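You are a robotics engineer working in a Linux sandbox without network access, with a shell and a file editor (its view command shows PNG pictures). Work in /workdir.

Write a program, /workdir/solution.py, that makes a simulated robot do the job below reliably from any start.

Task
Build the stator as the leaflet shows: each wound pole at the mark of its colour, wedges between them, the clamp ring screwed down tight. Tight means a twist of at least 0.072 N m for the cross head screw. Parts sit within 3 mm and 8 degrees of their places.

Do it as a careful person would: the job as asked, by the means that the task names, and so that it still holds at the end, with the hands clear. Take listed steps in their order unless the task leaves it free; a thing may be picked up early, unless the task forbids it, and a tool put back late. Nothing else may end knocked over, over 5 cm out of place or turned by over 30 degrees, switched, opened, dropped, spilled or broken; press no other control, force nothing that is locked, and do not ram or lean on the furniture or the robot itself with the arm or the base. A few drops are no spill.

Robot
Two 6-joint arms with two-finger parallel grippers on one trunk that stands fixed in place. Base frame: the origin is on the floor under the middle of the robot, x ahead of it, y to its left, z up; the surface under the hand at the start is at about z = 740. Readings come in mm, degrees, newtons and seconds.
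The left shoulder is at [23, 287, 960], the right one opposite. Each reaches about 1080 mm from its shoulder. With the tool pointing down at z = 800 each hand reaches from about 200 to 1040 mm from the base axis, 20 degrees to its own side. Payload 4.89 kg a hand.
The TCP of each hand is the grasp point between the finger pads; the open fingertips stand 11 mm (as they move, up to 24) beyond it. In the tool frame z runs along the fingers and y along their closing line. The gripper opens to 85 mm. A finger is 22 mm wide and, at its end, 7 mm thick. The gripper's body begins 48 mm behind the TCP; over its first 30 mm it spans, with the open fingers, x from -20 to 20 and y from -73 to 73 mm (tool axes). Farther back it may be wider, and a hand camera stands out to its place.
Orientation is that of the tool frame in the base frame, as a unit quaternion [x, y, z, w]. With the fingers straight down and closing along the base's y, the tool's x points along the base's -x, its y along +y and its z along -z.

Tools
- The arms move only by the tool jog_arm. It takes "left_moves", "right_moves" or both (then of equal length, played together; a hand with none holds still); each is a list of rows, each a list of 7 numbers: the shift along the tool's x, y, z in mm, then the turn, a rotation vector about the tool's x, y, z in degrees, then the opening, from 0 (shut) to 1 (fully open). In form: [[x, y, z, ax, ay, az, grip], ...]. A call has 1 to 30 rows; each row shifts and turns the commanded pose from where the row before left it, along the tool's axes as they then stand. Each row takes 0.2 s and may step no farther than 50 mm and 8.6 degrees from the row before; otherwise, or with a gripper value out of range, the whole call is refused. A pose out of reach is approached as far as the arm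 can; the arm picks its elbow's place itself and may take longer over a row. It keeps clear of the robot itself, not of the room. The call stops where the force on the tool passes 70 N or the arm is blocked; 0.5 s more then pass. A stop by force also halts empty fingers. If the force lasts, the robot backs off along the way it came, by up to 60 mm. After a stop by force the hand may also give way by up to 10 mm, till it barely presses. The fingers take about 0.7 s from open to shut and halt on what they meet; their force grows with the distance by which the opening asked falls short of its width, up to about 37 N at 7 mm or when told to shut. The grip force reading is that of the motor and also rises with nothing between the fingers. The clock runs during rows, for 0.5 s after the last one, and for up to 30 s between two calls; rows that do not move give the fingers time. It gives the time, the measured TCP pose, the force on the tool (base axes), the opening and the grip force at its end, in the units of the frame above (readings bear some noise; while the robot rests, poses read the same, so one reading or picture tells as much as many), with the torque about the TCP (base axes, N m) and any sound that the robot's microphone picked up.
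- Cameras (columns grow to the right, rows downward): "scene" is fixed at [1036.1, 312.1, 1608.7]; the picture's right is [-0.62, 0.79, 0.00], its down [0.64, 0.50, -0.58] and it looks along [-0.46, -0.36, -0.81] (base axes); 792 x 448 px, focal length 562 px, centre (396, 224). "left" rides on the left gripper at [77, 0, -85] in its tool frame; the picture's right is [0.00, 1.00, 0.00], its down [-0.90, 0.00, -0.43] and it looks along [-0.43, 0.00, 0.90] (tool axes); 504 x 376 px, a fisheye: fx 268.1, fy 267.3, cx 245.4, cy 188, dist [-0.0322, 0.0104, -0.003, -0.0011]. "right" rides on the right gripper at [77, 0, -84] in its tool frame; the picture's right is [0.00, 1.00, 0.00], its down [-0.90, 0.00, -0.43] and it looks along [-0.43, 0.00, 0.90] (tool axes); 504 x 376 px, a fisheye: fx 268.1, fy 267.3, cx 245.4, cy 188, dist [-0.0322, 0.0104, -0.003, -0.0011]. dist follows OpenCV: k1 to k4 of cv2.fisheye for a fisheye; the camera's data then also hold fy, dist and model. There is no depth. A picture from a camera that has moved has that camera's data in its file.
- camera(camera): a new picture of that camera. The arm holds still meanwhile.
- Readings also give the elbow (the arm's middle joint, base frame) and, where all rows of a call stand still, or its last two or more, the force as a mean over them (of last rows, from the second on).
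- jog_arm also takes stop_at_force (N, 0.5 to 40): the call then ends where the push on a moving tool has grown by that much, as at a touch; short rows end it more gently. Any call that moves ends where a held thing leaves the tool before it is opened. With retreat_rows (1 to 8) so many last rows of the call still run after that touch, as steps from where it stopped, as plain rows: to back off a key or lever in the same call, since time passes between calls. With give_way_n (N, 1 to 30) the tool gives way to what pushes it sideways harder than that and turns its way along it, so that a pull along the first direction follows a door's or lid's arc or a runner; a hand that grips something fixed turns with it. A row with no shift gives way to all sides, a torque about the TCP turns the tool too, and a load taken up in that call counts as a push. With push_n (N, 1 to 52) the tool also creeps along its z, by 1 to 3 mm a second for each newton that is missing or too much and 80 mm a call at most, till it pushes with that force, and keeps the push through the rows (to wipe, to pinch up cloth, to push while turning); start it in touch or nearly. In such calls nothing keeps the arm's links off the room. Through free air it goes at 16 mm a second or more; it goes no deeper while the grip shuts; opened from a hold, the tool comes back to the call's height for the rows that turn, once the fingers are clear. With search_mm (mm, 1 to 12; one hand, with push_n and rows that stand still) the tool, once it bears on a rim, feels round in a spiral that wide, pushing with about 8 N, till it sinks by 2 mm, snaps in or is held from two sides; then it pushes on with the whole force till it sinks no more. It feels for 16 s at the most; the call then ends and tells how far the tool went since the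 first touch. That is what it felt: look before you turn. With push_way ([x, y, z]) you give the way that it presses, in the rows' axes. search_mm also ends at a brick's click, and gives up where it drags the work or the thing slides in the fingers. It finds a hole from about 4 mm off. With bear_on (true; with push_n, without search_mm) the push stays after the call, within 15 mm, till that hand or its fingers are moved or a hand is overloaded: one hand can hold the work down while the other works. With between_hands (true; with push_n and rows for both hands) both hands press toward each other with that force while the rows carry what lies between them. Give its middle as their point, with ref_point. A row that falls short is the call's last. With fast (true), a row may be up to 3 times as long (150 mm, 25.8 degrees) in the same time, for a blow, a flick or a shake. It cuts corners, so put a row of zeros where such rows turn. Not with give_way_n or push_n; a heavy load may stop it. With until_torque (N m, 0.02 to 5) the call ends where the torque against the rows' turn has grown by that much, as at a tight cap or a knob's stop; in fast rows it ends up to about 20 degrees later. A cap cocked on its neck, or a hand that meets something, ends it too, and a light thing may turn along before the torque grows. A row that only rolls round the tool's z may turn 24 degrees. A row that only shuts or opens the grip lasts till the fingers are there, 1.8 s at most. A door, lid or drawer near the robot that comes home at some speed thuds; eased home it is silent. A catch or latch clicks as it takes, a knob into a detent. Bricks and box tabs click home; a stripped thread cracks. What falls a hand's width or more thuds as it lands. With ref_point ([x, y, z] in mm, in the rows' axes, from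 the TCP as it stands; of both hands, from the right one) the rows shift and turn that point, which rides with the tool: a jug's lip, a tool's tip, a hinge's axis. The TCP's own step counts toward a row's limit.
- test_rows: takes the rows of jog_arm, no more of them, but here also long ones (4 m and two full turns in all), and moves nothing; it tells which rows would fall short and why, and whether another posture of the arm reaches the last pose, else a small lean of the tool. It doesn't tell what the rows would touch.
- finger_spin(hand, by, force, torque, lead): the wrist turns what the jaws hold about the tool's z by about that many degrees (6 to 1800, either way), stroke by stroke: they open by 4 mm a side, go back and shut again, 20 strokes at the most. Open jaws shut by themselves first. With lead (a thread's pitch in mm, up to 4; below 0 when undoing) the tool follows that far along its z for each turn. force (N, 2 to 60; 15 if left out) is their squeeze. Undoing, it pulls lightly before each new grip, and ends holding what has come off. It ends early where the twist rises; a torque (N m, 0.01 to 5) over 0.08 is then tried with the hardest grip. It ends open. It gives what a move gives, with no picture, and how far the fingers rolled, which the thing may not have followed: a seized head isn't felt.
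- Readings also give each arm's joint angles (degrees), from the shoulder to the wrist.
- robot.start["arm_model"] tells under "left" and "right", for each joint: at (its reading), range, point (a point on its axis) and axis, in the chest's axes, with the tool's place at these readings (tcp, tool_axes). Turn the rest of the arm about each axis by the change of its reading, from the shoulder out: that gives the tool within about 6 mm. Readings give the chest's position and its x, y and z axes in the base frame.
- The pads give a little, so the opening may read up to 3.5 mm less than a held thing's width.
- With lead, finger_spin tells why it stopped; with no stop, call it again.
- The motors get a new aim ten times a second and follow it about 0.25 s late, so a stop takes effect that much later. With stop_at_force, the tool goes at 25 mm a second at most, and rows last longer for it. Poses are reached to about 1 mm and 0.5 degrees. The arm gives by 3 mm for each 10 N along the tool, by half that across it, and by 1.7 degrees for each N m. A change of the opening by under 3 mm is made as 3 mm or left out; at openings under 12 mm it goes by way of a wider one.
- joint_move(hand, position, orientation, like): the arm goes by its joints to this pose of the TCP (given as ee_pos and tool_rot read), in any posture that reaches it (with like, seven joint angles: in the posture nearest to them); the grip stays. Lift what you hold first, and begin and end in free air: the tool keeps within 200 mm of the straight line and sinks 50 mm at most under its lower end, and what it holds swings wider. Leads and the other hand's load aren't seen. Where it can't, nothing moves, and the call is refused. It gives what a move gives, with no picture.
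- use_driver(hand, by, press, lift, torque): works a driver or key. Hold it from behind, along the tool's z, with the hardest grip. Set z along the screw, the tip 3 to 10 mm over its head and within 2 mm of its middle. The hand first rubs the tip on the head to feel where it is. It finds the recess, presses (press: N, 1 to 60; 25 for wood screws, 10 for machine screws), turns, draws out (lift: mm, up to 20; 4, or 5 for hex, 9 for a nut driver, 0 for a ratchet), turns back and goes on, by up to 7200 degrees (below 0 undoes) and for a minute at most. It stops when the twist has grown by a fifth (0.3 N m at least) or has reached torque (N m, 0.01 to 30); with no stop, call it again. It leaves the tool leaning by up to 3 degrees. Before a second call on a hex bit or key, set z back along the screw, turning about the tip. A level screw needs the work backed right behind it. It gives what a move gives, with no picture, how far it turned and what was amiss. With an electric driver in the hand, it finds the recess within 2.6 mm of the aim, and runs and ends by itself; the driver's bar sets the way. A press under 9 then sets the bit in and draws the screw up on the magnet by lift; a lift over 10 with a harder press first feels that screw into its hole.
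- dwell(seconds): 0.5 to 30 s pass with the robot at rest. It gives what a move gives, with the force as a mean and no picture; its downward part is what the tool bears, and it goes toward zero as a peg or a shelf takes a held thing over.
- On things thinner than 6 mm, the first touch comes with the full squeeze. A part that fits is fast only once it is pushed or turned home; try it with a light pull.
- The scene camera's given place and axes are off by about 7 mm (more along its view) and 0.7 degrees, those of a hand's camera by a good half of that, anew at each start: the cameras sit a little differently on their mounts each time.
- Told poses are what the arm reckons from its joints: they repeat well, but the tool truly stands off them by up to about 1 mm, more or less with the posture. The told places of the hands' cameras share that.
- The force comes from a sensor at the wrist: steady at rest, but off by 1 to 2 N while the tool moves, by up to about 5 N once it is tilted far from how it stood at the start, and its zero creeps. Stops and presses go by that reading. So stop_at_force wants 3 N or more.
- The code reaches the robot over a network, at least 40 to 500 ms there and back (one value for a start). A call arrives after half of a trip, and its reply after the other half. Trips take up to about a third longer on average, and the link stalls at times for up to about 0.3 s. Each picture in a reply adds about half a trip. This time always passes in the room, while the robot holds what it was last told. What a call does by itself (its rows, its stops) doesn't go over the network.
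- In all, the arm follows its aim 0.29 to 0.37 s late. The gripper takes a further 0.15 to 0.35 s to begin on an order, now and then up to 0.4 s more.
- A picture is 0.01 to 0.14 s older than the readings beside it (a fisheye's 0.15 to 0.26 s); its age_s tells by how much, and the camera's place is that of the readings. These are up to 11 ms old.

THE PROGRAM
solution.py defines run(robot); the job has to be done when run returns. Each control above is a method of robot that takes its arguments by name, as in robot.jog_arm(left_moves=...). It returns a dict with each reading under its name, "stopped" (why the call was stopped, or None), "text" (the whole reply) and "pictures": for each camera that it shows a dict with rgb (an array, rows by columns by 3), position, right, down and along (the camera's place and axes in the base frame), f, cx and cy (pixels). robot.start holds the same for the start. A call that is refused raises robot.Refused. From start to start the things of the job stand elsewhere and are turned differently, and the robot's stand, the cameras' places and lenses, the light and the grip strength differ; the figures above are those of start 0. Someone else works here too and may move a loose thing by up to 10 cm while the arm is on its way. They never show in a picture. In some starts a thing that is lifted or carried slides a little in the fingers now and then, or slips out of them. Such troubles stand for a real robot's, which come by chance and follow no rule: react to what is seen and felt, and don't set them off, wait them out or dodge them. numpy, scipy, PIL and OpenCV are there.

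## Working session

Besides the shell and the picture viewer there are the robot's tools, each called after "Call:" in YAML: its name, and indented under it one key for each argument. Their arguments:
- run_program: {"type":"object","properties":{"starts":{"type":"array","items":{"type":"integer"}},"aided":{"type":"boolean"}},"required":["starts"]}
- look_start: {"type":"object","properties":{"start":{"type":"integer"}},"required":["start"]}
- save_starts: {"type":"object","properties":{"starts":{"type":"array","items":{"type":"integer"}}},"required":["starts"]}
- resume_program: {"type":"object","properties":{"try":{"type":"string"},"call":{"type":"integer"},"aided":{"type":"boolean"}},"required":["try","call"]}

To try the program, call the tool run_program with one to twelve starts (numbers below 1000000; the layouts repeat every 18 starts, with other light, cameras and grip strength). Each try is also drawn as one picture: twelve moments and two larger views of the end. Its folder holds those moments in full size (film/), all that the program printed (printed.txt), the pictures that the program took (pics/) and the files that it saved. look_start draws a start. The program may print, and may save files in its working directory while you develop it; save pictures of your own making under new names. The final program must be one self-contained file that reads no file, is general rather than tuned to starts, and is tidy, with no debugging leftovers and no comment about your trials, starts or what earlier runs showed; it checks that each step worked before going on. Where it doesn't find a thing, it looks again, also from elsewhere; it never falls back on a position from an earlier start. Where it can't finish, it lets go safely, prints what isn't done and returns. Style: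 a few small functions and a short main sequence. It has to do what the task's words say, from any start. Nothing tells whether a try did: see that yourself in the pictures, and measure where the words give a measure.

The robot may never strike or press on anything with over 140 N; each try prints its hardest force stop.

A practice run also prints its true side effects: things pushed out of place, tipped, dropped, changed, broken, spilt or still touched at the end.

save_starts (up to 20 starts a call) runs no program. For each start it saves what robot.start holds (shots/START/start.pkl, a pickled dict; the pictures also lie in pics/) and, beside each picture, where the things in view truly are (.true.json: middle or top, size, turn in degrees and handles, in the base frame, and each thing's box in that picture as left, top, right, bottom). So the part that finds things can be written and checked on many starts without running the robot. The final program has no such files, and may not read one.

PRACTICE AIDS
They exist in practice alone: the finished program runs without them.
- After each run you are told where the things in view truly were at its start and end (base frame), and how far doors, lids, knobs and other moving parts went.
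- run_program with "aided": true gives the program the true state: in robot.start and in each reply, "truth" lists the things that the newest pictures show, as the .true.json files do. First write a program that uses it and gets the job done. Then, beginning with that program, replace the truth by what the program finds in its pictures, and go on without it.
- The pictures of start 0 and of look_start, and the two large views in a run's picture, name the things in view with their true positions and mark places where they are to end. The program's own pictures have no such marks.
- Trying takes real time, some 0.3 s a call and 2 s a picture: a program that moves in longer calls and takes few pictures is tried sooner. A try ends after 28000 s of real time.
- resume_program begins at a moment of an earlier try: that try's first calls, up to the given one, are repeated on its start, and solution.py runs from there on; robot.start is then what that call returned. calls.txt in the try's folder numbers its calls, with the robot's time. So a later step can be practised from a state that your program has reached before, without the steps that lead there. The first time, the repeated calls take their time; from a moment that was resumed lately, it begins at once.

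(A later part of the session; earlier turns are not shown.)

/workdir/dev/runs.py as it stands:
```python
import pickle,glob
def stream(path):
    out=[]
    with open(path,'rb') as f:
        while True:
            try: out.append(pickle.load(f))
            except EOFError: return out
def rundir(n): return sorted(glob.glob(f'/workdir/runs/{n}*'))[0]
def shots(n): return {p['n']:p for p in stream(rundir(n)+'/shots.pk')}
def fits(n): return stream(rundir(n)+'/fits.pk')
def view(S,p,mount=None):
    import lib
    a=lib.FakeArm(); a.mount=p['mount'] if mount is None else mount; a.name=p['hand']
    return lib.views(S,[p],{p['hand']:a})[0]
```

Call:
run_program:
  starts: [5000,5001,5009,5010,5012,5013]
  aided: true

```text
start 5000: the program ran to its end; ended at 2009 s after 912 calls; force stops 0; side effects: none; picture: runs/045_start5000/film.png
truly, at the start (base frame, mm): insulating disc middle [905.0, -214.0, 749.0], turned 87.0 degrees; red wound pole middle [792.0, -36.0, 768.0], turned -102.0 degrees; yellow wound pole middle [854.0, 13.0, 768.0], turned -100.0 degrees; blue wound pole middle [1051.0, -140.0, 768.0], turned -76.0 degrees; red wound pole middle [741.0, 56.0, 768.0], turned -94.0 degrees; yellow wound pole middle [861.0, -77.0, 768.0], turned -119.0 degrees; blue wound pole middle [995.0, 29.0, 768.0], turned -112.0 degrees; slot wedge middle [550.0, -44.0, 771.0], turned -90.0 degrees; slot wedge middle [500.0, -44.0, 771.0], turned -90.0 degrees; slot wedge middle [450.0, -44.0, 771.0], turned -90.0 degrees; slot wedge middle [550.0, -94.0, 771.0], turned -90.0 degrees; slot wedge middle [500.0, -94.0, 771.0], turned -90.0 degrees; slot wedge middle [450.0, -94.0, 771.0], turned -90.0 degrees; clamp ring middle [502.0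, -243.0, 745.0], turned -128.0 degrees; cross head screw middle [556.0, 25.0, 753.0], turned -180.0 degrees; cross head screw middle [520.0, 25.0, 753.0], turned -180.0 degrees
truly, at the end (base frame, mm): insulating disc middle [710.0, -165.0, 757.0], turned 87.0 degrees; red wound pole middle [667.0, -165.0, 778.0], turned -180.0 degrees; yellow wound pole middle [731.0, -129.0, 778.0], turned 61.0 degrees; blue wound pole middle [689.0, -129.0, 778.0], turned 120.0 degrees; red wound pole middle [753.0, -165.0, 778.0], turned 1.0 degrees; yellow wound pole middle [689.0, -202.0, 778.0], turned -120.0 degrees; blue wound pole middle [731.0, -202.0, 778.0], turned -60.0 degrees; slot wedge middle [710.0, -209.0, 777.0], turned -93.0 degrees; slot wedge middle [748.0, -187.0, 777.0], turned -29.0 degrees; slot wedge middle [710.0, -121.0, 777.0], turned 90.0 degrees; slot wedge middle [672.0, -143.0, 777.0], turned 150.0 degrees; slot wedge middle [672.0, -186.0, 777.0], turned -150.0 degrees; slot wedge middle [748.0, -143.0, 777.0], turned 27.0 degrees; clamp ring middle [718.0, -161.0, 793.0], turned -60.0 degrees
Looking again: no hand can take the blue pole where it is needed.
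Looking again: the clamp ring is not where it was.
The stator is built and its screws are tight.

start 5001: the program ran to its end; ended at 4528 s after 1147 calls; force stops 0; side effects: none; picture: runs/045_start5001/film.png
truly, at the start (base frame, mm): insulating disc middle [832.0, -225.0, 749.0], turned 164.0 degrees; red wound pole middle [817.0, -115.0, 768.0], turned -18.0 degrees; yellow wound pole middle [873.0, -123.0, 768.0], turned -105.0 degrees; blue wound pole middle [949.0, -129.0, 768.0], turned -137.0 degrees; red wound pole middle [806.0, -33.0, 768.0], turned -67.0 degrees; yellow wound pole middle [844.0, 37.0, 768.0], turned -20.0 degrees; blue wound pole middle [994.0, -58.0, 768.0], turned -92.0 degrees; slot wedge middle [500.0, -45.0, 771.0], turned -90.0 degrees; slot wedge middle [450.0, -45.0, 771.0], turned -90.0 degrees; slot wedge middle [400.0, -45.0, 771.0], turned -90.0 degrees; slot wedge middle [500.0, -95.0, 771.0], turned -90.0 degrees; slot wedge middle [450.0, -95.0, 771.0], turned -90.0 degrees; slot wedge middle [400.0, -95.0, 771.0], turned -90.0 degrees; clamp ring middle [452.0, -232.0, 745.0], turned -161.0 degrees; cross head screw middle [506.0, 25.0, 753.0], turned 180.0 degrees; cross head screw middle [470.0, 25.0, 753.0], turned 180.0 degrees
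truly, at the end (base frame, mm): insulating disc middle [660.0, -165.0, 757.0], turned 164.0 degrees; red wound pole middle [702.0, -165.0, 778.0], turned 0.0 degrees; yellow wound pole middle [639.0, -201.0, 778.0], turned -119.0 degrees; blue wound pole middle [1024.0, -157.0, 768.0], turned -139.0 degrees; red wound pole middle [617.0, -165.0, 778.0], turned 180.0 degrees; yellow wound pole middle [681.0, -128.0, 778.0], turned 60.0 degrees; blue wound pole middle [681.0, -202.0, 778.0], turned -60.0 degrees; slot wedge middle [500.0, -45.0, 771.0], turned -90.0 degrees; slot wedge middle [450.0, -45.0, 771.0], turned -90.0 degrees; slot wedge middle [400.0, -45.0, 771.0], turned -90.0 degrees; slot wedge middle [500.0, -95.0, 771.0], turned -90.0 degrees; slot wedge middle [450.0, -95.0, 771.0], turned -90.0 degrees; slot wedge middle [400.0, -95.0, 771.0], turned -90.0 degrees; clamp ring middle [452.0, -232.0, 745.0], turned -161.0 degrees; cross head screw middle [506.0, 25.0, 753.0], turned 180.0 degrees; cross head screw middle [470.0, 25.0, 753.0], turned 180.0 degrees
Looking again: the fingers did not get round the blue pole.
Looking again: the blue pole is not where it was.
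Looking again: the blue pole is not where it was.
Looking again: the blue pole is not where it was.
Looking again: no hand can take the blue pole where it is needed.
Looking again: no hand can take the blue pole where it is needed.
Looking again: the blue pole is not where it was.
Looking again: no hand can take the blue pole where it is needed.
Looking again: the blue pole is not where it was.
Looking again: no hand can take the blue pole where it is needed.
Looking again: no hand can take the blue pole where it is needed.
Looking again: the blue pole is not where it was.
Looking again: no hand can take the blue pole where it is needed.
Looking again: no hand can take the blue pole where it is needed.
Looking again: no hand can take the blue pole where it is needed.
Looking again: no hand can take the blue pole where it is needed.
Looking again: no hand can take the blue pole where it is needed.
Looking again: the blue pole is not where it was.
Looking again: no hand can take the blue pole where it is needed.
Looking again: the blue pole is not where it was.
Looking again: the blue pole is not where it was.
Looking again: no hand can take the blue pole where it is needed.
Looking again: the blue pole is not where it was.
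Looking again: the blue pole is not where it was.
Looking again: no hand can take the blue pole where it is needed.
Looking again: no hand can take the blue pole where it is needed.
Looking again: the blue pole is not where it was.
Stopped, as too many tries failed. Not done: blue pole (1 to put in), wedge (6 to put in), clamp ring (1 to put in), screw (3 to put in), screw (3 to tighten).

start 5009: the program ran to its end; ended at 1666 s after 910 calls; force stops 0; side effects: none; picture: runs/045_start5009/film.png
truly, at the start (base frame, mm): insulating disc middle [881.0, -196.0, 749.0], turned -129.0 degrees; red wound pole middle [840.0, -71.0, 768.0], turned -74.0 degrees; yellow wound pole middle [918.0, -78.0, 768.0], turned -109.0 degrees; blue wound pole middle [1020.0, -71.0, 768.0], turned -93.0 degrees; red wound pole middle [790.0, 53.0, 768.0], turned -5.0 degrees; yellow wound pole middle [905.0, 65.0, 768.0], turned -83.0 degrees; blue wound pole middle [981.0, 22.0, 768.0], turned -100.0 degrees; slot wedge middle [550.0, 5.0, 771.0], turned -90.0 degrees; slot wedge middle [500.0, 5.0, 771.0], turned -90.0 degrees; slot wedge middle [450.0, 5.0, 771.0], turned -90.0 degrees; slot wedge middle [550.0, -45.0, 771.0], turned -90.0 degrees; slot wedge middle [500.0, -45.0, 771.0], turned -90.0 degrees; slot wedge middle [450.0, -45.0, 771.0], turned -90.0 degrees; clamp ring middle [501.0, -207.0, 745.0], turned -120.0 degrees; cross head screw middle [520.0, 75.0, 753.0], turned 180.0 degrees; cross head screw middle [484.0, 75.0, 753.0], turned 180.0 degrees
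truly, at the end (base frame, mm): insulating disc middle [710.0, -115.0, 757.0], turned -130.0 degrees; red wound pole middle [668.0, -115.0, 778.0], turned 179.0 degrees; yellow wound pole middle [731.0, -78.0, 778.0], turned 60.0 degrees; blue wound pole middle [689.0, -79.0, 778.0], turned 120.0 degrees; red wound pole middle [752.0, -115.0, 778.0], turned -2.0 degrees; yellow wound pole middle [689.0, -152.0, 778.0], turned -120.0 degrees; blue wound pole middle [732.0, -152.0, 778.0], turned -60.0 degrees; slot wedge middle [672.0, -137.0, 777.0], turned -150.0 degrees; slot wedge middle [748.0, -92.0, 777.0], turned 30.0 degrees; slot wedge middle [672.0, -93.0, 777.0], turned 151.0 degrees; slot wedge middle [711.0, -159.0, 777.0], turned -89.0 degrees; slot wedge middle [710.0, -71.0, 777.0], turned 90.0 degrees; slot wedge middle [748.0, -137.0, 777.0], turned -28.0 degrees; clamp ring middle [710.0, -124.0, 793.0], turned 180.0 degrees; cross head screw middle [710.0, -191.0, 789.0], turned 44.0 degrees
The stator is built and its screws are tight.

start 5010: the program ran to its end; ended at 2295 s after 1239 calls; force stops 0; side effects: none; picture: runs/045_start5010/film.png
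truly, at the start (base frame, mm): insulating disc middle [926.0, 73.0, 749.0], turned 135.0 degrees; red wound pole middle [703.0, -10.0, 768.0], turned 17.0 degrees; yellow wound pole middle [802.0, 149.0, 768.0], turned -11.0 degrees; blue wound pole middle [824.0, 250.0, 768.0], turned -1.0 degrees; red wound pole middle [792.0, 59.0, 768.0], turned 5.0 degrees; yellow wound pole middle [733.0, 68.0, 768.0], turned 56.0 degrees; blue wound pole middle [738.0, 219.0, 768.0], turned 7.0 degrees; slot wedge middle [744.0, -250.0, 771.0], turned 0.0 degrees; slot wedge middle [744.0, -300.0, 771.0], turned 0.0 degrees; slot wedge middle [744.0, -350.0, 771.0], turned 0.0 degrees; slot wedge middle [794.0, -250.0, 771.0], turned 0.0 degrees; slot wedge middle [794.0, -300.0, 771.0], turned 0.0 degrees; slot wedge middle [794.0, -350.0, 771.0], turned 0.0 degrees; clamp ring middle [942.0, -299.0, 745.0], turned -24.0 degrees; cross head screw middle [675.0, -244.0, 753.0], turned -90.0 degrees; cross head screw middle [675.0, -280.0, 753.0], turned -90.0 degrees
truly, at the end (base frame, mm): insulating disc middle [865.0, -90.0, 757.0], turned 135.0 degrees; red wound pole middle [865.0, -49.0, 778.0], turned 89.0 degrees; yellow wound pole middle [901.0, -111.0, 778.0], turned -30.0 degrees; blue wound pole middle [829.0, -111.0, 778.0], turned -150.0 degrees; red wound pole middle [865.0, -133.0, 778.0], turned -90.0 degrees; yellow wound pole middle [829.0, -69.0, 778.0], turned 150.0 degrees; blue wound pole middle [901.0, -69.0, 778.0], turned 29.0 degrees; slot wedge middle [820.0, -91.0, 777.0], turned -180.0 degrees; slot wedge middle [887.0, -52.0, 777.0], turned 61.0 degrees; slot wedge middle [908.0, -90.0, 777.0], turned 0.0 degrees; slot wedge middle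 [842.0, -129.0, 777.0], turned -120.0 degrees; slot wedge middle [887.0, -129.0, 777.0], turned -61.0 degrees; slot wedge middle [843.0, -52.0, 777.0], turned 121.0 degrees; clamp ring middle [860.0, -82.0, 793.0], turned 30.0 degrees; cross head screw middle [941.0, -90.0, 789.0], turned -168.0 degrees; cross head screw middle [827.0, -25.0, 789.0], turned -164.0 degrees
Looking again: the blue pole slipped out of the fingers.
Looking again: the clamp ring is not where it was.
The stator is built and its screws are tight.

start 5012: the program ran to its end; ended at 1953 s after 1179 calls; force stops 0; side effects: none; picture: runs/045_start5012/film.png
truly, at the start (base frame, mm): insulating disc middle [920.0, 74.0, 749.0], turned -99.0 degrees; red wound pole middle [811.0, 83.0, 768.0], turned 4.0 degrees; yellow wound pole middle [828.0, 157.0, 768.0], turned -175.0 degrees; blue wound pole middle [867.0, 252.0, 768.0], turned -95.0 degrees; red wound pole middle [727.0, -56.0, 768.0], turned 20.0 degrees; yellow wound pole middle [765.0, 150.0, 768.0], turned 42.0 degrees; blue wound pole middle [660.0, 103.0, 768.0], turned 81.0 degrees; slot wedge middle [745.0, -250.0, 771.0], turned 0.0 degrees; slot wedge middle [745.0, -300.0, 771.0], turned 0.0 degrees; slot wedge middle [745.0, -350.0, 771.0], turned 0.0 degrees; slot wedge middle [795.0, -250.0, 771.0], turned 0.0 degrees; slot wedge middle [795.0, -300.0, 771.0], turned 0.0 degrees; slot wedge middle [795.0, -350.0, 771.0], turned 0.0 degrees; clamp ring middle [919.0, -361.0, 745.0], turned 170.0 degrees; cross head screw middle [675.0, -244.0, 753.0], turned -90.0 degrees; cross head screw middle [675.0, -316.0, 753.0], turned -90.0 degrees
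truly, at the end (base frame, mm): insulating disc middle [865.0, -90.0, 757.0], turned -101.0 degrees; red wound pole middle [865.0, -132.0, 778.0], turned -91.0 degrees; yellow wound pole middle [902.0, -111.0, 778.0], turned -30.0 degrees; blue wound pole middle [828.0, -111.0, 778.0], turned -150.0 degrees; red wound pole middle [865.0, -48.0, 778.0], turned 90.0 degrees; yellow wound pole middle [829.0, -69.0, 778.0], turned 150.0 degrees; blue wound pole middle [902.0, -69.0, 778.0], turned 30.0 degrees; slot wedge middle [843.0, -128.0, 777.0], turned -119.0 degrees; slot wedge middle [843.0, -53.0, 777.0], turned 120.0 degrees; slot wedge middle [887.0, -52.0, 777.0], turned 61.0 degrees; slot wedge middle [887.0, -129.0, 777.0], turned -60.0 degrees; slot wedge middle [909.0, -90.0, 777.0], turned 0.0 degrees; slot wedge middle [821.0, -91.0, 777.0], turned -179.0 degrees; clamp ring middle [861.0, -98.0, 793.0], turned 150.0 degrees; cross head screw middle [827.0, -24.0, 789.0], turned -124.0 degrees; cross head screw middle [941.0, -90.0, 789.0], turned -114.0 degrees
The stator is built and its screws are tight.

start 5013: the program ran to its end; ended at 2099 s after 1258 calls; force stops 0; side effects: none; picture: runs/045_start5013/film.png
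truly, at the start (base frame, mm): insulating disc middle [941.0, 81.0, 749.0], turned -81.0 degrees; red wound pole middle [710.0, 2.0, 768.0], turned -28.0 degrees; yellow wound pole middle [697.0, 119.0, 768.0], turned 31.0 degrees; blue wound pole middle [815.0, 110.0, 768.0], turned -9.0 degrees; red wound pole middle [846.0, 41.0, 768.0], turned 8.0 degrees; yellow wound pole middle [692.0, 62.0, 768.0], turned 0.0 degrees; blue wound pole middle [843.0, 256.0, 768.0], turned -7.0 degrees; slot wedge middle [744.0, -250.0, 771.0], turned 0.0 degrees; slot wedge middle [744.0, -300.0, 771.0], turned 0.0 degrees; slot wedge middle [744.0, -350.0, 771.0], turned 0.0 degrees; slot wedge middle [794.0, -250.0, 771.0], turned 0.0 degrees; slot wedge middle [794.0, -300.0, 771.0], turned 0.0 degrees; slot wedge middle [794.0, -350.0, 771.0], turned 0.0 degrees; clamp ring middle [940.0, -287.0, 745.0], turned -28.0 degrees; cross head screw middle [675.0, -244.0, 753.0], turned -90.0 degrees; cross head screw middle [675.0, -280.0, 753.0], turned -90.0 degrees
truly, at the end (base frame, mm): insulating disc middle [865.0, -90.0, 757.0], turned -80.0 degrees; red wound pole middle [865.0, -133.0, 778.0], turned -90.0 degrees; yellow wound pole middle [829.0, -69.0, 778.0], turned 150.0 degrees; blue wound pole middle [829.0, -111.0, 778.0], turned -150.0 degrees; red wound pole middle [865.0, -49.0, 778.0], turned 90.0 degrees; yellow wound pole middle [901.0, -112.0, 778.0], turned -30.0 degrees; blue wound pole middle [902.0, -69.0, 778.0], turned 31.0 degrees; slot wedge middle [887.0, -128.0, 777.0], turned -60.0 degrees; slot wedge middle [821.0, -91.0, 777.0], turned 180.0 degrees; slot wedge middle [887.0, -52.0, 777.0], turned 60.0 degrees; slot wedge middle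 [843.0, -128.0, 777.0], turned -120.0 degrees; slot wedge middle [843.0, -52.0, 777.0], turned 120.0 degrees; slot wedge middle [909.0, -91.0, 777.0], turned 1.0 degrees; clamp ring middle [861.0, -82.0, 793.0], turned 30.0 degrees; cross head screw middle [827.0, -25.0, 789.0], turned -123.0 degrees; cross head screw middle [941.0, -90.0, 789.0], turned -169.0 degrees
The stator is built and its screws are tight.
```

```bash
cd /workdir; grep -nE 'STATE|PLAN|FAILURE|FALLEN|SEAT|SLID' runs/045_start5001/log.txt | cut -c1-260 | sed -n 1,110p
```

```text
56:[36 75s] STATE disc
57:[36 75s] PLAN disc [833.0, -224.0, 740.0] ('right', 0.0, [660.0, -164.0, 748.0], [5.0, 686.0, 768.0, 0.0, 0.0, 115.0])
58:[36 75s] PLAN disc [833.0, -224.0, 740.0] ('right', 0.0, [660.0, -164.0, 748.0], [5.0, 686.0, 768.0, 0.0, 0.0, 115.0])
63:[40 112s] PLAN disc [833.0, -225.0, 740.0] ('right', 0.0, [660.0, -164.0, 748.0], [5.0, 686.0, 768.0, 0.0, 0.0, 115.0])
84:[57 146s] SEAT disc ([-0.0, -0.9, 0.0], 0, [748.0, 766.0])
85:[57 146s] STATE red pole
86:[57 146s] PLAN red pole [806.0, -30.0, 740.0] ('right', 0, [701.0, -164.0, 750.0], [18.0, 731.0, 810.0, -0.0, 0.0, 4.0])
87:[57 146s] PLAN red pole [806.0, -30.0, 740.0] ('right', 0, [701.0, -164.0, 750.0], [18.0, 731.0, 810.0, -0.0, 0.0, 4.0])
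92:[61 153s] PLAN red pole [806.0, -31.0, 740.0] ('right', 0, [619.0, -164.0, 750.0], [18.0, 731.0, 810.0, -0.0, 0.0, 4.0])
115:[80 192s] SEAT red pole ([-1.9, -0.9, -1.5], 0, [750.0, 807.0])
116:[80 192s] STATE red pole
117:[80 192s] PLAN red pole [816.0, -114.0, 740.0] ('right', 0, [701.0, -164.0, 750.0], [13.0, 705.0, 810.0, 0.0, -0.0, -121.0])
118:[80 192s] PLAN red pole [816.0, -114.0, 740.0] ('right', 0, [701.0, -164.0, 750.0], [13.0, 705.0, 810.0, 0.0, -0.0, -121.0])
123:[84 197s] PLAN red pole [816.0, -115.0, 740.0] ('right', 0, [701.0, -164.0, 750.0], [13.0, 704.0, 810.0, 0.0, -0.0, -121.0])
134:[92 211s] SLID red pole set_in/jog tool [-0.2, -0.0, 3.4] base [-0.0, -0.2, -3.4] tilt 0 -> 0 at [702.0, -164.0, 820.0] w 11.8
145:[101 231s] SEAT red pole ([0.9, -0.9, -1.5], 0, [750.0, 807.0])
146:[101 231s] STATE yellow pole
147:[101 231s] PLAN yellow pole [875.0, -120.0, 740.0] ('right', 0, [640.0, -200.0, 750.0], [11.0, 758.0, 810.0, -0.0, -0.0, -27.0])
148:[101 231s] PLAN yellow pole [875.0, -120.0, 740.0] ('right', 0, [640.0, -200.0, 750.0], [11.0, 758.0, 810.0, -0.0, -0.0, -27.0])
153:[105 237s] PLAN yellow pole [874.0, -121.0, 740.0] ('right', 0, [640.0, -200.0, 750.0], [11.0, 756.0, 810.0, -0.0, -0.0, -26.0])
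174:[122 270s] SEAT yellow pole ([-0.5, -1.3, -1.5], 0, [750.0, 807.0])
175:[122 270s] STATE yellow pole
176:[122 270s] PLAN yellow pole [843.0, 39.0, 740.0] ('left', 0, [681.0, -128.0, 750.0], [-17.0, 760.0, 810.0, 0.0, -0.0, -93.0])
177:[122 270s] PLAN yellow pole [843.0, 39.0, 740.0] ('left', 0, [681.0, -128.0, 750.0], [-17.0, 760.0, 810.0, 0.0, -0.0, -93.0])
184:[128 283s] PLAN yellow pole [842.0, 39.0, 740.0] ('left', 0, [681.0, -128.0, 750.0], [-17.0, 760.0, 810.0, 0.0, -0.0, -92.0])
206:[146 320s] SEAT yellow pole ([0.4, 0.5, -1.5], 0, [750.0, 807.0])
207:[146 320s] STATE blue pole
208:[146 320s] PLAN blue pole [951.0, -126.0, 740.0] ('right', 30, [681.0, -200.0, 750.0], [17.0, 782.0, 813.0, -15.0, -26.0, -59.0])
209:[146 320s] PLAN blue pole [951.0, -126.0, 740.0] ('right', 30, [681.0, -200.0, 750.0], [17.0, 782.0, 813.0, -15.0, -26.0, -59.0])
216:[152 337s] PLAN blue pole [950.0, -127.0, 740.0] ('right', 30, [681.0, -200.0, 750.0], [17.0, 784.0, 813.0, -14.0, -27.0, -61.0])
222:[157 347s] FAILURE the fingers did not get round the blue pole
239:[177 402s] FALLEN blue pole pics [29] guess [1025.0, -155.0, 770.0] 0.49 [1023.3, -158.1, 777.5] head 0.0 tilt 0.0 | true blue woun d[1.7, 2.0, -9.5] yaw -139.0 tilt 0 z [740.0, 797.0] 10s
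251:[177 402s] STATE blue pole
252:[177 402s] PLAN blue pole [1023.0, -158.0, 748.0] ('right', 105, [608.0, 29.0, 740.0], [18.0, 802.0, 817.0, -38.0, -43.0, -41.0])
253:[177 402s] PLAN blue pole [1023.0, -158.0, 748.0] ('right', 105, [608.0, 29.0, 740.0], [18.0, 802.0, 817.0, -38.0, -43.0, -41.0])
258:[181 426s] FAILURE the blue pole is not where it was
275:[201 486s] FALLEN blue pole pics [37] guess [1025.0, -156.0, 770.0] 0.51 [1023.2, -158.3, 777.5] head 0.0 tilt 0.0 | true blue woun d[1.8, 2.2, -9.5] yaw -139.0 tilt 0 z [740.0, 797.0] 9s
287:[201 486s] STATE blue pole
288:[201 486s] PLAN blue pole [993.0, -56.0, 740.0] ('right', 30, [681.0, -200.0, 750.0], [16.0, 789.0, 813.0, -28.0, -10.0, -17.0])
289:[201 486s] PLAN blue pole [993.0, -56.0, 740.0] ('right', 30, [681.0, -200.0, 750.0], [16.0, 789.0, 813.0, -28.0, -10.0, -17.0])
294:[205 509s] PLAN blue pole [993.0, -57.0, 740.0] ('right', 30, [681.0, -200.0, 750.0], [16.0, 788.0, 813.0, -29.0, -9.0, -16.0])
319:[226 548s] SEAT blue pole ([0.4, -2.3, -1.5], 0, [750.0, 807.0])
320:[226 548s] STATE blue pole
321:[226 548s] PLAN blue pole [1023.0, -158.0, 748.0] ('right', 105, [575.0, -17.0, 740.0], [18.0, 802.0, 817.0, -38.0, -43.0, -41.0])
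322:[226 548s] PLAN blue pole [1023.0, -158.0, 748.0] ('right', 105, [575.0, -17.0, 740.0], [18.0, 802.0, 817.0, -38.0, -43.0, -41.0])
327:[230 554s] FAILURE the blue pole is not where it was
343:[250 609s] FALLEN blue pole pics [47] guess [1024.0, -156.0, 770.0] 0.50 [1023.1, -158.0, 777.5] head 0.0 tilt 0.0 | true blue woun d[1.9, 1.9, -9.5] yaw -139.0 tilt 0 z [740.0, 797.0] 9s
355:[250 609s] STATE blue pole
356:[250 609s] PLAN blue pole [1023.0, -158.0, 748.0] ('right', 105, [575.0, -17.0, 740.0], [18.0, 801.0, 817.0, -38.0, -43.0, -41.0])
357:[250 609s] PLAN blue pole [1023.0, -158.0, 748.0] ('right', 105, [575.0, -17.0, 740.0], [18.0, 801.0, 817.0, -38.0, -43.0, -41.0])
362:[254 632s] FAILURE the blue pole is not where it was
382:[280 698s] FALLEN blue pole pics [55, 56, 57] guess [595.0, -95.0, 757.0] 0.26 [596.1, -88.7, 757.2] head -3.0 tilt 90.0  59s
389:[289 748s] FALLEN blue pole pics [58, 59, 60] guess [688.0, -236.0, 770.0] 0.26 [674.9, -240.6, 757.2] head 6.0 tilt 90.0  45s
392:[292 782s] FALLEN blue pole pics [61] guess [1024.0, -156.0, 770.0] 0.51 [1024.9, -156.3, 769.5] head 0.0 tilt 0.0 | true blue woun d[0.1, 0.2, -1.5] yaw -139.0 tilt 0 z [740.0, 797.0] 10s
404:[292 782s] STATE blue pole
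405:[292 782s] PLAN blue pole [1025.0, -156.0, 740.0] None
406:[292 782s] FAILURE no hand can take the blue pole where it is needed
425:[317 863s] FALLEN blue pole pics [68, 69, 70] guess [616.0, -102.0, 770.0] 0.26 [637.5, -90.5, 763.6] head -178.0 tilt 90.0  41s
428:[320 898s] FALLEN blue pole pics [71] guess [1025.0, -156.0, 770.0] 0.50 [1025.8, -156.0, 769.5] head 0.0 tilt 0.0 | true blue woun d[-0.8, -0.1, -1.5] yaw -139.0 tilt 0 z [740.0, 797.0] 10s
440:[320 898s] STATE blue pole
441:[320 898s] PLAN blue pole [1026.0, -156.0, 740.0] None
442:[320 898s] FAILURE no hand can take the blue pole where it is needed
462:[345 976s] FALLEN blue pole pics [78, 79, 80] guess [618.0, -99.0, 770.0] 0.26 [635.5, -90.5, 763.6] head -171.0 tilt 90.0  43s
469:[354 1026s] FALLEN blue pole pics [81, 82, 83] guess [678.0, -235.0, 757.0] 0.26 [680.4, -242.7, 773.2] head -0.0 tilt 90.0  52s
472:[357 1061s] FALLEN blue pole pics [84] guess [1025.0, -156.0, 770.0] 0.49 [1023.5, -157.7, 777.5] head 0.0 tilt 0.0 | true blue woun d[1.5, 1.6, -9.5] yaw -139.0 tilt 0 z [740.0, 797.0] 10s
484:[357 1061s] STATE blue pole
485:[357 1061s] PLAN blue pole [1024.0, -158.0, 748.0] ('right', 105, [575.0, -17.0, 740.0], [18.0, 801.0, 817.0, -39.0, -43.0, -41.0])
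486:[357 1061s] PLAN blue pole [1024.0, -158.0, 748.0] ('right', 105, [575.0, -17.0, 740.0], [18.0, 801.0, 817.0, -39.0, -43.0, -41.0])
491:[361 1085s] FAILURE the blue pole is not where it was
512:[387 1148s] FALLEN blue pole pics [92, 93, 94] guess [624.0, -101.0, 770.0] 0.27 [640.0, -96.2, 762.5] head 179.0 tilt 90.0  48s
519:[396 1199s] FALLEN blue pole pics [95, 96, 97] guess [688.0, -234.0, 770.0] 0.26 [678.0, -240.0, 757.2] head 18.0 tilt 90.0  47s
522:[399 1233s] FALLEN blue pole pics [98] guess [1024.0, -156.0, 770.0] 0.50 [1025.4, -156.2, 769.5] head 0.0 tilt 0.0 | true blue woun d[-0.4, 0.1, -1.5] yaw -139.0 tilt 0 z [740.0, 797.0] 10s
534:[399 1233s] STATE blue pole
535:[399 1233s] PLAN blue pole [1025.0, -156.0, 740.0] None
536:[399 1233s] FAILURE no hand can take the blue pole where it is needed
555:[424 1314s] FALLEN blue pole pics [105, 106, 107] guess [622.0, -96.0, 770.0] 0.27 [639.3, -90.2, 763.6] head -173.0 tilt 90.0  53s
562:[433 1364s] FALLEN blue pole pics [108, 109, 110] guess [684.0, -243.0, 756.0] 0.26 [675.4, -240.7, 757.2] head 1.0 tilt 90.0  71s
565:[436 1399s] FALLEN blue pole pics [111] guess [1025.0, -156.0, 770.0] 0.50 [1022.9, -158.2, 777.5] head 0.0 tilt 0.0 | true blue woun d[2.1, 2.1, -9.5] yaw -139.0 tilt 0 z [740.0, 797.0] 10s
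577:[436 1399s] STATE blue pole
578:[436 1399s] PLAN blue pole [1023.0, -158.0, 748.0] ('right', 105, [575.0, -17.0, 740.0], [18.0, 801.0, 817.0, -38.0, -43.0, -41.0])
579:[436 1399s] PLAN blue pole [1023.0, -158.0, 748.0] ('right', 105, [575.0, -17.0, 740.0], [18.0, 801.0, 817.0, -38.0, -43.0, -41.0])
584:[440 1423s] FAILURE the blue pole is not where it was
605:[466 1493s] FALLEN blue pole pics [119, 120, 121] guess [618.0, -99.0, 770.0] 0.26 [638.3, -90.8, 763.6] head -177.0 tilt 90.0  47s
612:[475 1543s] FALLEN blue pole pics [122, 123, 124] guess [678.0, -235.0, 757.0] 0.26 [678.2, -239.8, 757.2] head 13.0 tilt 90.0  60s
615:[478 1578s] FALLEN blue pole pics [125] guess [1024.0, -156.0, 770.0] 0.50 [1024.0, -157.1, 777.5] head 0.0 tilt 0.0 | true blue woun d[1.1, 1.0, -9.5] yaw -139.0 tilt 0 z [740.0, 797.0] 11s
627:[478 1578s] STATE blue pole
628:[478 1578s] PLAN blue pole [1024.0, -157.0, 748.0] None
629:[478 1578s] FAILURE no hand can take the blue pole where it is needed
648:[503 1662s] FALLEN blue pole pics [132, 133, 134] guess [637.0, -96.0, 758.0] 0.26 [632.8, -114.5, 757.2] head 123.0 tilt 90.0  62s
655:[512 1712s] FALLEN blue pole pics [135, 136, 137] guess [688.0, -236.0, 770.0] 0.26 [679.3, -241.2, 757.2] head 0.0 tilt 90.0  49s
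658:[515 1746s] FALLEN blue pole pics [138] guess [1024.0, -156.0, 770.0] 0.51 [1025.2, -155.9, 769.5] head 0.0 tilt 0.0 | true blue woun d[-0.2, -0.2, -1.5] yaw -139.0 tilt 0 z [740.0, 797.0] 10s
670:[515 1746s] STATE blue pole
671:[515 1746s] PLAN blue pole [1025.0, -156.0, 740.0] None
672:[515 1746s] FAILURE no hand can take the blue pole where it is needed
691:[540 1829s] FALLEN blue pole pics [145, 146, 147] guess [616.0, -101.0, 770.0] 0.26 [639.2, -96.5, 762.5] head -180.0 tilt 90.0  42s
698:[549 1880s] FALLEN blue pole pics [148, 149, 150] guess [683.0, -245.0, 756.0] 0.28 [675.5, -240.9, 757.2] head 1.0 tilt 90.0  61s
701:[552 1915s] FALLEN blue pole pics [151] guess [1025.0, -156.0, 770.0] 0.51 [1023.4, -158.1, 777.5] head 0.0 tilt 0.0 | true blue woun d[1.7, 2.0, -9.5] yaw -139.0 tilt 0 z [740.0, 797.0] 10s
713:[552 1915s] STATE blue pole
714:[552 1915s] PLAN blue pole [1023.0, -158.0, 748.0] ('right', 105, [575.0, -17.0, 740.0], [18.0, 802.0, 817.0, -38.0, -43.0, -41.0])
715:[552 1915s] PLAN blue pole [1023.0, -158.0, 748.0] ('right', 105, [575.0, -17.0, 740.0], [18.0, 802.0, 817.0, -38.0, -43.0, -41.0])
720:[556 1940s] FAILURE the blue pole is not where it was
743:[582 2007s] FALLEN blue pole pics [159, 160, 161] guess [611.0, -100.0, 770.0] 0.25 [606.6, -111.9, 757.2] head 49.0 tilt 90.0  49s
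750:[591 2057s] FALLEN blue pole pics [162, 163, 164] guess [679.0, -236.0, 757.0] 0.27 [677.2, -238.8, 757.2] head 14.0 tilt 90.0  59s
753:[594 2092s] FALLEN blue pole pics [165] guess [1024.0, -156.0, 770.0] 0.51 [1023.4, -157.8, 777.5] head 0.0 tilt 0.0 | true blue woun d[1.6, 1.6, -9.5] yaw -139.0 tilt 0 z [740.0, 797.0] 11s
765:[594 2092s] STATE blue pole
766:[594 2092s] PLAN blue pole [1023.0, -158.0, 748.0] None
767:[594 2092s] FAILURE no hand can take the blue pole where it is needed
786:[619 2173s] FALLEN blue pole pics [172, 173, 174] guess [623.0, -102.0, 770.0] 0.27 [639.9, -96.4, 762.5] head 179.0 tilt 90.0  46s
793:[628 2224s] FALLEN blue pole pics [175, 176, 177] guess [688.0, -234.0, 770.0] 0.27 [679.0, -239.2, 757.2] head 12.0 tilt 90.0  51s
796:[631 2258s] FALLEN blue pole pics [178] guess [1024.0, -155.0, 770.0] 0.51 [1025.1, -156.4, 769.5] head 0.0 tilt 0.0 | true blue woun d[-0.1, 0.3, -1.5] yaw -139.0 tilt 0 z [740.0, 797.0] 10s
```

```bash
cd /workdir; grep -nE 'STATE|PLAN|FAILURE|FALLEN|SEAT|SLID' runs/045_start5000/log.txt | cut -c1-260 | sed -n 1,60p
```

```text
57:[36 76s] STATE disc
58:[36 76s] PLAN disc [905.0, -214.0, 740.0] ('right', 0.0, [710.0, -165.0, 748.0], [5.0, 760.0, 768.0, 0.0, 0.0, 115.0])
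59:[36 76s] PLAN disc [905.0, -214.0, 740.0] ('right', 0.0, [710.0, -165.0, 748.0], [5.0, 760.0, 768.0, 0.0, 0.0, 115.0])
64:[40 112s] PLAN disc [905.0, -213.0, 740.0] ('right', 0.0, [710.0, -165.0, 748.0], [5.0, 759.0, 768.0, 0.0, 0.0, 115.0])
84:[56 145s] SEAT disc ([0.0, -0.4, 0.0], 0, [748.0, 766.0])
85:[56 145s] STATE red pole
86:[56 145s] PLAN red pole [792.0, -34.0, 740.0] ('right', 0, [669.0, -165.0, 750.0], [19.0, 717.0, 810.0, 0.0, 0.0, 148.0])
87:[56 145s] PLAN red pole [792.0, -34.0, 740.0] ('right', 0, [669.0, -165.0, 750.0], [19.0, 717.0, 810.0, 0.0, 0.0, 148.0])
92:[60 151s] PLAN red pole [792.0, -34.0, 740.0] ('right', 0, [669.0, -165.0, 750.0], [18.0, 717.0, 810.0, 0.0, 0.0, 150.0])
113:[77 187s] SEAT red pole ([-1.9, -0.3, -1.5], 0, [750.0, 807.0])
114:[77 187s] STATE red pole
115:[77 187s] PLAN red pole [741.0, 58.0, 740.0] ('right', 0, [751.0, -165.0, 750.0], [26.0, 721.0, 810.0, -0.0, -0.0, -29.0])
116:[77 187s] PLAN red pole [741.0, 58.0, 740.0] ('right', 0, [751.0, -165.0, 750.0], [26.0, 721.0, 810.0, -0.0, -0.0, -29.0])
121:[81 194s] PLAN red pole [742.0, 57.0, 740.0] ('right', 0, [751.0, -165.0, 750.0], [26.0, 721.0, 810.0, -0.0, -0.0, -31.0])
142:[98 229s] SEAT red pole ([0.9, -0.4, -1.5], 0, [750.0, 807.0])
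143:[98 229s] STATE yellow pole
144:[98 229s] PLAN yellow pole [862.0, -75.0, 740.0] ('right', 0, [690.0, -200.0, 750.0], [14.0, 763.0, 810.0, 0.0, 0.0, 136.0])
145:[98 229s] PLAN yellow pole [862.0, -75.0, 740.0] ('right', 0, [690.0, -200.0, 750.0], [14.0, 763.0, 810.0, 0.0, 0.0, 136.0])
150:[102 235s] PLAN yellow pole [862.0, -76.0, 740.0] ('right', 0, [690.0, -200.0, 750.0], [14.0, 762.0, 810.0, 0.0, 0.0, 138.0])
171:[119 274s] SEAT yellow pole ([-0.5, -0.7, -1.5], 0, [750.0, 807.0])
172:[119 274s] STATE yellow pole
173:[119 274s] PLAN yellow pole [854.0, 16.0, 740.0] ('right', 0, [730.0, -129.0, 750.0], [20.0, 796.0, 810.0, 0.0, 0.0, 148.0])
174:[119 274s] PLAN yellow pole [854.0, 16.0, 740.0] ('right', 0, [730.0, -129.0, 750.0], [20.0, 796.0, 810.0, 0.0, 0.0, 148.0])
179:[123 280s] PLAN yellow pole [854.0, 15.0, 740.0] ('right', 0, [730.0, -129.0, 750.0], [20.0, 796.0, 810.0, 0.0, 0.0, 150.0])
201:[141 324s] SEAT yellow pole ([0.5, 0.0, -1.5], 0, [750.0, 807.0])
202:[141 324s] STATE blue pole
203:[141 324s] PLAN blue pole [994.0, 31.0, 740.0] ('left', 30, [731.0, -200.0, 750.0], [-14.0, 786.0, 813.0, -30.0, -5.0, -8.0])
204:[141 324s] PLAN blue pole [994.0, 31.0, 740.0] ('left', 30, [731.0, -200.0, 750.0], [-14.0, 786.0, 813.0, -30.0, -5.0, -8.0])
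211:[147 338s] PLAN blue pole [994.0, 32.0, 740.0] ('left', 30, [731.0, -200.0, 750.0], [-14.0, 786.0, 813.0, -30.0, -5.0, -8.0])
232:[164 374s] SEAT blue pole ([1.4, -0.8, -1.5], 0, [750.0, 807.0])
233:[164 374s] STATE blue pole
234:[164 374s] PLAN blue pole [1051.0, -137.0, 740.0] ('right', 115, [610.0, -338.0, 740.0], [14.0, 798.0, 811.0, -40.0, -22.0, -23.0])
235:[164 374s] PLAN blue pole [1051.0, -137.0, 740.0] ('right', 115, [610.0, -338.0, 740.0], [14.0, 798.0, 811.0, -40.0, -22.0, -23.0])
242:[170 391s] PLAN blue pole [1050.0, -138.0, 740.0] None
243:[170 391s] FAILURE no hand can take the blue pole where it is needed
266:[187 427s] STATE blue pole
267:[187 427s] PLAN blue pole [1050.0, -137.0, 740.0] ('right', 115, [610.0, -338.0, 740.0], [13.0, 792.0, 811.0, -42.0, -19.0, -20.0])
268:[187 427s] PLAN blue pole [1050.0, -137.0, 740.0] ('right', 115, [610.0, -338.0, 740.0], [13.0, 792.0, 811.0, -42.0, -19.0, -20.0])
273:[191 451s] PLAN blue pole [1049.0, -138.0, 740.0] ('right', 115, [610.0, -338.0, 740.0], [13.0, 792.0, 811.0, -41.0, -20.0, -22.0])
289:[204 476s] STATE blue pole
290:[204 476s] PLAN blue pole [610.0, -338.0, 740.0] ('right', 0, [689.0, -129.0, 750.0], [-5.0, 440.0, 810.0, -0.0, -0.0, -85.0])
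291:[204 476s] PLAN blue pole [610.0, -338.0, 740.0] ('right', 0, [689.0, -129.0, 750.0], [-5.0, 440.0, 810.0, -0.0, -0.0, -85.0])
296:[208 481s] PLAN blue pole [611.0, -340.0, 740.0] ('right', 0, [689.0, -129.0, 750.0], [-6.0, 440.0, 810.0, -0.0, -0.0, -84.0])
316:[224 515s] SEAT blue pole ([-0.4, 0.1, -1.5], 0, [750.0, 807.0])
317:[224 515s] STATE wedge
318:[224 515s] PLAN wedge [549.0, -43.0, 744.0] ('right', 0.0, [710.0, -209.0, 750.0], [25.0, 503.0, 811.0, -0.0, -0.0, -23.0])
319:[224 515s] PLAN wedge [549.0, -43.0, 744.0] ('right', 0.0, [710.0, -209.0, 750.0], [25.0, 503.0, 811.0, -0.0, -0.0, -23.0])
324:[228 523s] PLAN wedge [550.0, -45.0, 744.0] ('right', 0.0, [710.0, -209.0, 750.0], [25.0, 503.0, 811.0, -0.0, -0.0, -24.0])
359:[252 572s] SEAT wedge ([-0.1, -0.4, -0.5], 0, [750.0, 805.0])
360:[252 572s] STATE wedge
361:[252 572s] PLAN wedge [499.0, -94.0, 744.0] ('right', 0.0, [672.0, -187.0, 750.0], [23.0, 430.0, 811.0, -0.0, -0.0, -22.0])
362:[252 572s] PLAN wedge [499.0, -94.0, 744.0] ('right', 0.0, [672.0, -187.0, 750.0], [23.0, 430.0, 811.0, -0.0, -0.0, -22.0])
367:[256 578s] PLAN wedge [501.0, -94.0, 744.0] ('right', 0.0, [672.0, -187.0, 750.0], [22.0, 432.0, 811.0, -0.0, -0.0, -21.0])
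387:[272 610s] SEAT wedge ([0.1, 0.7, -0.5], 0, [750.0, 805.0])
388:[272 610s] STATE wedge
389:[272 610s] PLAN wedge [499.0, -43.0, 744.0] ('right', 0.0, [748.0, -187.0, 750.0], [27.0, 463.0, 811.0, -0.0, -0.0, -29.0])
390:[272 610s] PLAN wedge [499.0, -43.0, 744.0] ('right', 0.0, [748.0, -187.0, 750.0], [27.0, 463.0, 811.0, -0.0, -0.0, -29.0])
395:[276 616s] PLAN wedge [501.0, -45.0, 744.0] ('right', 0.0, [748.0, -187.0, 750.0], [27.0, 463.0, 811.0, -0.0, -0.0, -26.0])
418:[295 652s] SEAT wedge ([-0.1, -0.4, -0.5], 0, [750.0, 805.0])
419:[295 652s] STATE wedge
```

```bash
cd /workdir; sed -n 207,262p runs/045_start5001/log.txt | cut -c1-250; cat /tmp/w/h.py; cat dev/pics.py
```

```text
[146 320s] STATE blue pole
[146 320s] PLAN blue pole [951.0, -126.0, 740.0] ('right', 30, [681.0, -200.0, 750.0], [17.0, 782.0, 813.0, -15.0, -26.0, -59.0])
[146 320s] PLAN blue pole [951.0, -126.0, 740.0] ('right', 30, [681.0, -200.0, 750.0], [17.0, 782.0, 813.0, -15.0, -26.0, -59.0])
[147 321s]   mv travel/jog l 2  [680.2, -128.3, 929.0] F [-0.5, -0.1, 0.5] Mz -0.01 w 0.0  
[148 326s]   mv travel/jog l 22  [351.2, 400.4, 1150.6] F [0.0, 0.1, 0.2] Mz 0.0 w 0.0  
[149 328s]   mv fingers/jog r 1  [350.7, -400.8, 1149.7] F [-0.3, 0.7, -0.1] Mz 0.01 w 28.1  
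[150 335s]   mv travel/jog r 21  [928.8, -104.4, 931.5] F [0.1, 0.3, 0.4] Mz -0.03 w 28.1  
[151 337s]   mv travel/jog r 2  [927.9, -102.0, 855.4] F [0.0, 0.1, 0.7] Mz -0.02 w 28.1  
[152 337s] FIT bring/approach blue pole pic [22] 0.32->0.53 d [-1.0, -0.9, 0.0, 0.0, 0.0, -1.3] at [949.7, -126.7, 740.0] -137 | true blue woun d[0.2, -1.4, -1.5] yaw -137.0 tilt 0 z [740.0, 797.0]
[152 337s] PLAN blue pole [950.0, -127.0, 740.0] ('right', 30, [681.0, -200.0, 750.0], [17.0, 784.0, 813.0, -14.0, -27.0, -61.0])
[153 339s]   mv take/jog r 1  [936.4, -112.9, 834.0] F [0.1, 0.4, 1.0] Mz -0.03 w 28.1  
[154 342s]   mv take/jog r 9 {'stop_at_force': 5} [945.0, -121.3, 812.9] F [-0.1, 0.5, 0.6] Mz -0.01 w 28.1  
[155 344s]   mv fingers/jog r 1  [944.9, -121.3, 812.9] F [0.1, 0.8, 0.9] Mz -0.04 w 0.0  
[156 346s]   mv fingers/jog r 1  [944.9, -121.3, 813.0] F [-0.1, 0.4, 0.7] Mz 0.0 w 28.1  
[157 347s]   mv take/jog r 2  [927.3, -103.1, 856.2] F [0.4, 0.3, 0.7] Mz -0.05 w 28.1  
[157 347s] FAILURE the fingers did not get round the blue pole
[158 348s]   mv travel/jog r 2  [927.4, -103.1, 929.8] F [0.1, 0.3, 0.5] Mz -0.04 w 28.1  
[159 354s]   mv travel/jog r 21  [349.5, -400.2, 1147.9] F [-0.4, 0.3, -0.1] Mz -0.01 w 28.1  
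[160 358s]   mv travel/jog l 14  [800.2, 240.7, 1079.7] F [-0.7, 1.2, -0.2] Mz -0.05 w 0.0  
[162 360s]   mv travel/jog l 4  [650.3, 240.2, 1080.3] F [0.0, 0.2, 0.0] Mz -0.01 w 0.0  
[164 363s]   mv travel/jog l 6  [429.7, 239.7, 1080.6] F [0.3, 0.1, 0.1] Mz 0.0 w 0.0  
[166 366s]   mv travel/jog l 6  [350.7, 399.9, 1150.3] F [0.0, 0.1, 0.3] Mz 0.0 w 0.0  
[167 368s]   mv fingers/jog r 1  [349.6, -400.4, 1148.3] F [-0.6, 0.9, -0.1] Mz 0.01 w 0.0  
[168 372s]   mv travel/jog r 14  [799.4, -240.4, 1079.0] F [-0.6, 0.8, 0.0] Mz -0.05 w 0.0  
[170 375s]   mv travel/jog r 4  [650.3, -240.4, 1080.4] F [-0.3, 0.3, -0.5] Mz 0.02 w 0.0  
[172 377s]   mv travel/jog r 6  [430.0, -240.6, 1080.8] F [-0.2, 0.4, -0.4] Mz -0.01 w 0.0  
[174 380s]   mv travel/jog r 6  [350.6, -400.2, 1150.4] F [-0.4, 1.0, -0.2] Mz 0.01 w 0.0  
[174 380s] FIT sightings/locate blue pole pic [26, 23] 0.14->0.39 d [-5.3, 1.0, 0.0, -0.0, -0.0, -140.6] at [1024.7, -155.0, 740.0] -141 
[174 380s] FIT sightings/locate blue pole pic [26, 23] 0.14->0.36 d [-4.8, 0.7, 0.0, -0.0, -0.0, -90.9] at [993.2, -55.3, 740.0] -91 
[174 380s] FIT sightings/locate blue pole pic [26, 23] 0.20->0.39 d [-1.2, 5.0, 0.0, -0.0, -0.0, -140.7] at [1024.8, -155.0, 740.0] -141 
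[175 401s]   mv travel/jog r 20  [947.8, -141.2, 928.3] F [0.5, 0.8, -0.2] Mz -0.04 w 0.0  
[176 402s]   mv travel/jog r 1  [949.8, -141.9, 926.0] F [0.0, 0.9, 0.1] Mz -0.06 w 0.0  
[177 402s] FALLEN blue pole pics [29] guess [1025.0, -155.0, 770.0] 0.49 [1023.3, -158.1, 777.5] head 0.0 tilt 0.0 | true blue woun d[1.7, 2.0, -9.5] yaw -139.0 tilt 0 z [740.0, 797.0] 10s
[177 402s] FIT sightings/locate wedge pic [28, 25] 0.37->0.50 d [1.5, 5.4, 0.0, -0.0, -0.0, -91.8] at [399.5, -42.6, 744.0] -92 
[177 402s] FIT sightings/locate wedge pic [28, 25] 0.30->0.48 d [-0.4, 3.4, 0.0, -0.0, -0.0, -92.0] at [449.6, -92.6, 744.0] -92 
[177 402s] FIT sightings/locate wedge pic [28, 25] 0.29->0.50 d [1.8, 7.3, 0.0, -0.0, -0.0, -91.8] at [399.8, -92.7, 744.0] -92 
[177 402s] FIT sightings/locate wedge pic [27, 28] 0.30->0.51 d [0.8, 2.8, 0.0, 0.0, 0.0, -89.1] at [498.8, -93.2, 744.0] -89 
[177 402s] FIT sightings/locate wedge pic [28, 25] 0.25->0.50 d [-0.2, 5.5, 0.0, 0.0, 0.0, -90.0] at [449.8, -42.5, 744.0] -90 
[177 402s] FIT sightings/locate wedge pic [27, 28] 0.26->0.53 d [1.2, 5.2, 0.0, -0.0, -0.0, -91.8] at [499.2, -42.8, 744.0] -92 
[177 402s] FIT sightings/locate clamp ring pic [28, 25] 0.51->0.84 d [-1.4, 2.1, 0.0, 0.0, 0.0, 18.7] at [448.6, -221.9, 740.0] 19 
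[177 402s] FIT sightings/locate screw pic [24, 25] 0.33->0.37 d [0.2, 1.3, 0.0, 0.0, 0.0, 0.0] at [470.2, 25.3, 744.0] 0 
[177 402s] FIT sightings/locate screw pic [24, 25] 0.25->0.39 d [0.2, -2.4, 0.0, 0.0, 0.0, 0.0] at [506.2, 25.6, 744.0] 0 
[177 402s] FIT sightings/locate screw pic [25, 28] 0.27->0.38 d [-0.2, -2.8, 0.0, 0.0, 0.0, 0.0] at [433.8, 25.2, 744.0] 0 
[177 402s] FIT sightings/locate driver pic [26, 23] 0.20->0.45 d [3.7, -7.0, 0.0, 0.0, 0.0, 0.0] at [949.7, -227.0, 746.0] 0 
[177 402s] STATE blue pole
[177 402s] PLAN blue pole [1023.0, -158.0, 748.0] ('right', 105, [608.0, 29.0, 740.0], [18.0, 802.0, 817.0, -38.0, -43.0, -41.0])
[177 402s] PLAN blue pole [1023.0, -158.0, 748.0] ('right', 105, [608.0, 29.0, 740.0], [18.0, 802.0, 817.0, -38.0, -43.0, -41.0])
[178 420s]   mv fingers/jog r 1  [949.7, -141.9, 926.0] F [0.2, 0.9, 0.0] Mz -0.06 w 28.1  
[179 425s]   mv travel/jog r 22  [980.0, -122.3, 926.0] F [0.3, 0.0, 0.9] Mz -0.05 w 28.1  
[180 426s]   mv travel/jog r 2  [980.5, -123.7, 845.6] F [0.2, 0.6, 0.8] Mz -0.08 w 28.1  
[181 426s] FIT bring/approach blue pole pic [30] 0.10->0.26 d [-14.8, 10.9, 0.0, 0.0, 0.0, -9.3] at [1008.5, -147.1, 748.0] -148 | true blue woun d[16.6, -9.1, -9.5] yaw -139.0 tilt 0 z [740.0, 797.0]
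[181 426s] FAILURE the blue pole is not where it was
[182 429s]   mv travel/jog r 4  [886.5, -157.0, 929.2] F [0.2, 0.3, 0.3] Mz -0.06 w 28.1  
[183 434s]   mv travel/jog r 19  [348.4, -396.7, 1151.4] F [-0.4, 0.8, 0.0] Mz 0.03 w 28.1  
[184 440s]   mv travel/jog l 18  [869.3, 102.0, 1076.7] F [-0.9, 0.3, -0.6] Mz -0.02 w 0.0  
[186 443s]   mv travel/jog l 4  [720.9, 99.6, 1078.9] F [0.2, 0.6, -0.3] Mz 0.02 w 0.0  
import sys,glob,pickle,time; sys.path.insert(0,'/workdir/dev')
from lib import *
S=load(); from sol_lib import *
import runs
def state(run,call=None):
    fs=sorted(glob.glob(runs.rundir(run)+'/state*.pkl'),key=lambda f:int(f.split('state')[-1][:-4]))
    if call is not None: fs=[f for f in fs if int(f.split('state')[-1][:-4])<=call] or fs[:1]
    return pickle.load(open(fs[-1],'rb'))
def bench_of(run,call=None):
    st=state(run,call); K={k.name:k for k in (*PARTS,JIG,DRIVER,LEAFLET,STAND,FENCE)}
    b=Bench(FakeRobot()); b.jig=st['jig']; b.fixed,b.loose=([Thing(K[n],T) for n,T in st[k]] for k in ('fixed','loose'))
    b.chart=Chart([]); b.chart.layers=st['layers']; b.driver=[t for t in b.fixed if t.kind is DRIVER][0]; b.stand=[t for t in b.fixed if t.kind is STAND][0]
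    for a,(m,o),g in zip(b.arms,st['arms'],st['gains']): a.mount,a.gains=m,g
    b.holders=[Thing(HOLDERS[WEDGE if w else SCREW],T) for w,T in st.get('holders',[])]
    return b
def getviews(run,b,ns,cache={}):
    if run not in cache: cache.clear(); cache[run]=runs.shots(run)
    return bviews(S,b,[cache[run][n] for n in ns])
def boxmid(shape,T): return apply(T,(shape.points.min(0)+shape.points.max(0))/2)
def tiltof(T): return round(float(np.degrees(np.arccos(np.clip(T[2,2],-1,1)))),1)
def headof(T): return round(float(np.degrees(np.arctan2(T[1,2],T[0,2]))),1)
import sys; sys.path.insert(0,'/workdir/dev')
import runs, numpy as np
from PIL import Image
# pics.py RUN scale cols n...
S=runs.shots(sys.argv[1]); sc=float(sys.argv[2]); cols=int(sys.argv[3])
ims=[Image.fromarray(S[int(n)]['rgb']) for n in sys.argv[4:]]
ims=[i.resize((int(i.width*sc),int(i.height*sc)),Image.LANCZOS) for i in ims]
w,h=ims[0].size; W=Image.new('RGB',(w*cols,h*((len(ims)+cols-1)//cols)))
for n,i in enumerate(ims): W.paste(i,((n%cols)*w,(n//cols)*h))
W.save('/tmp/m.png')
```

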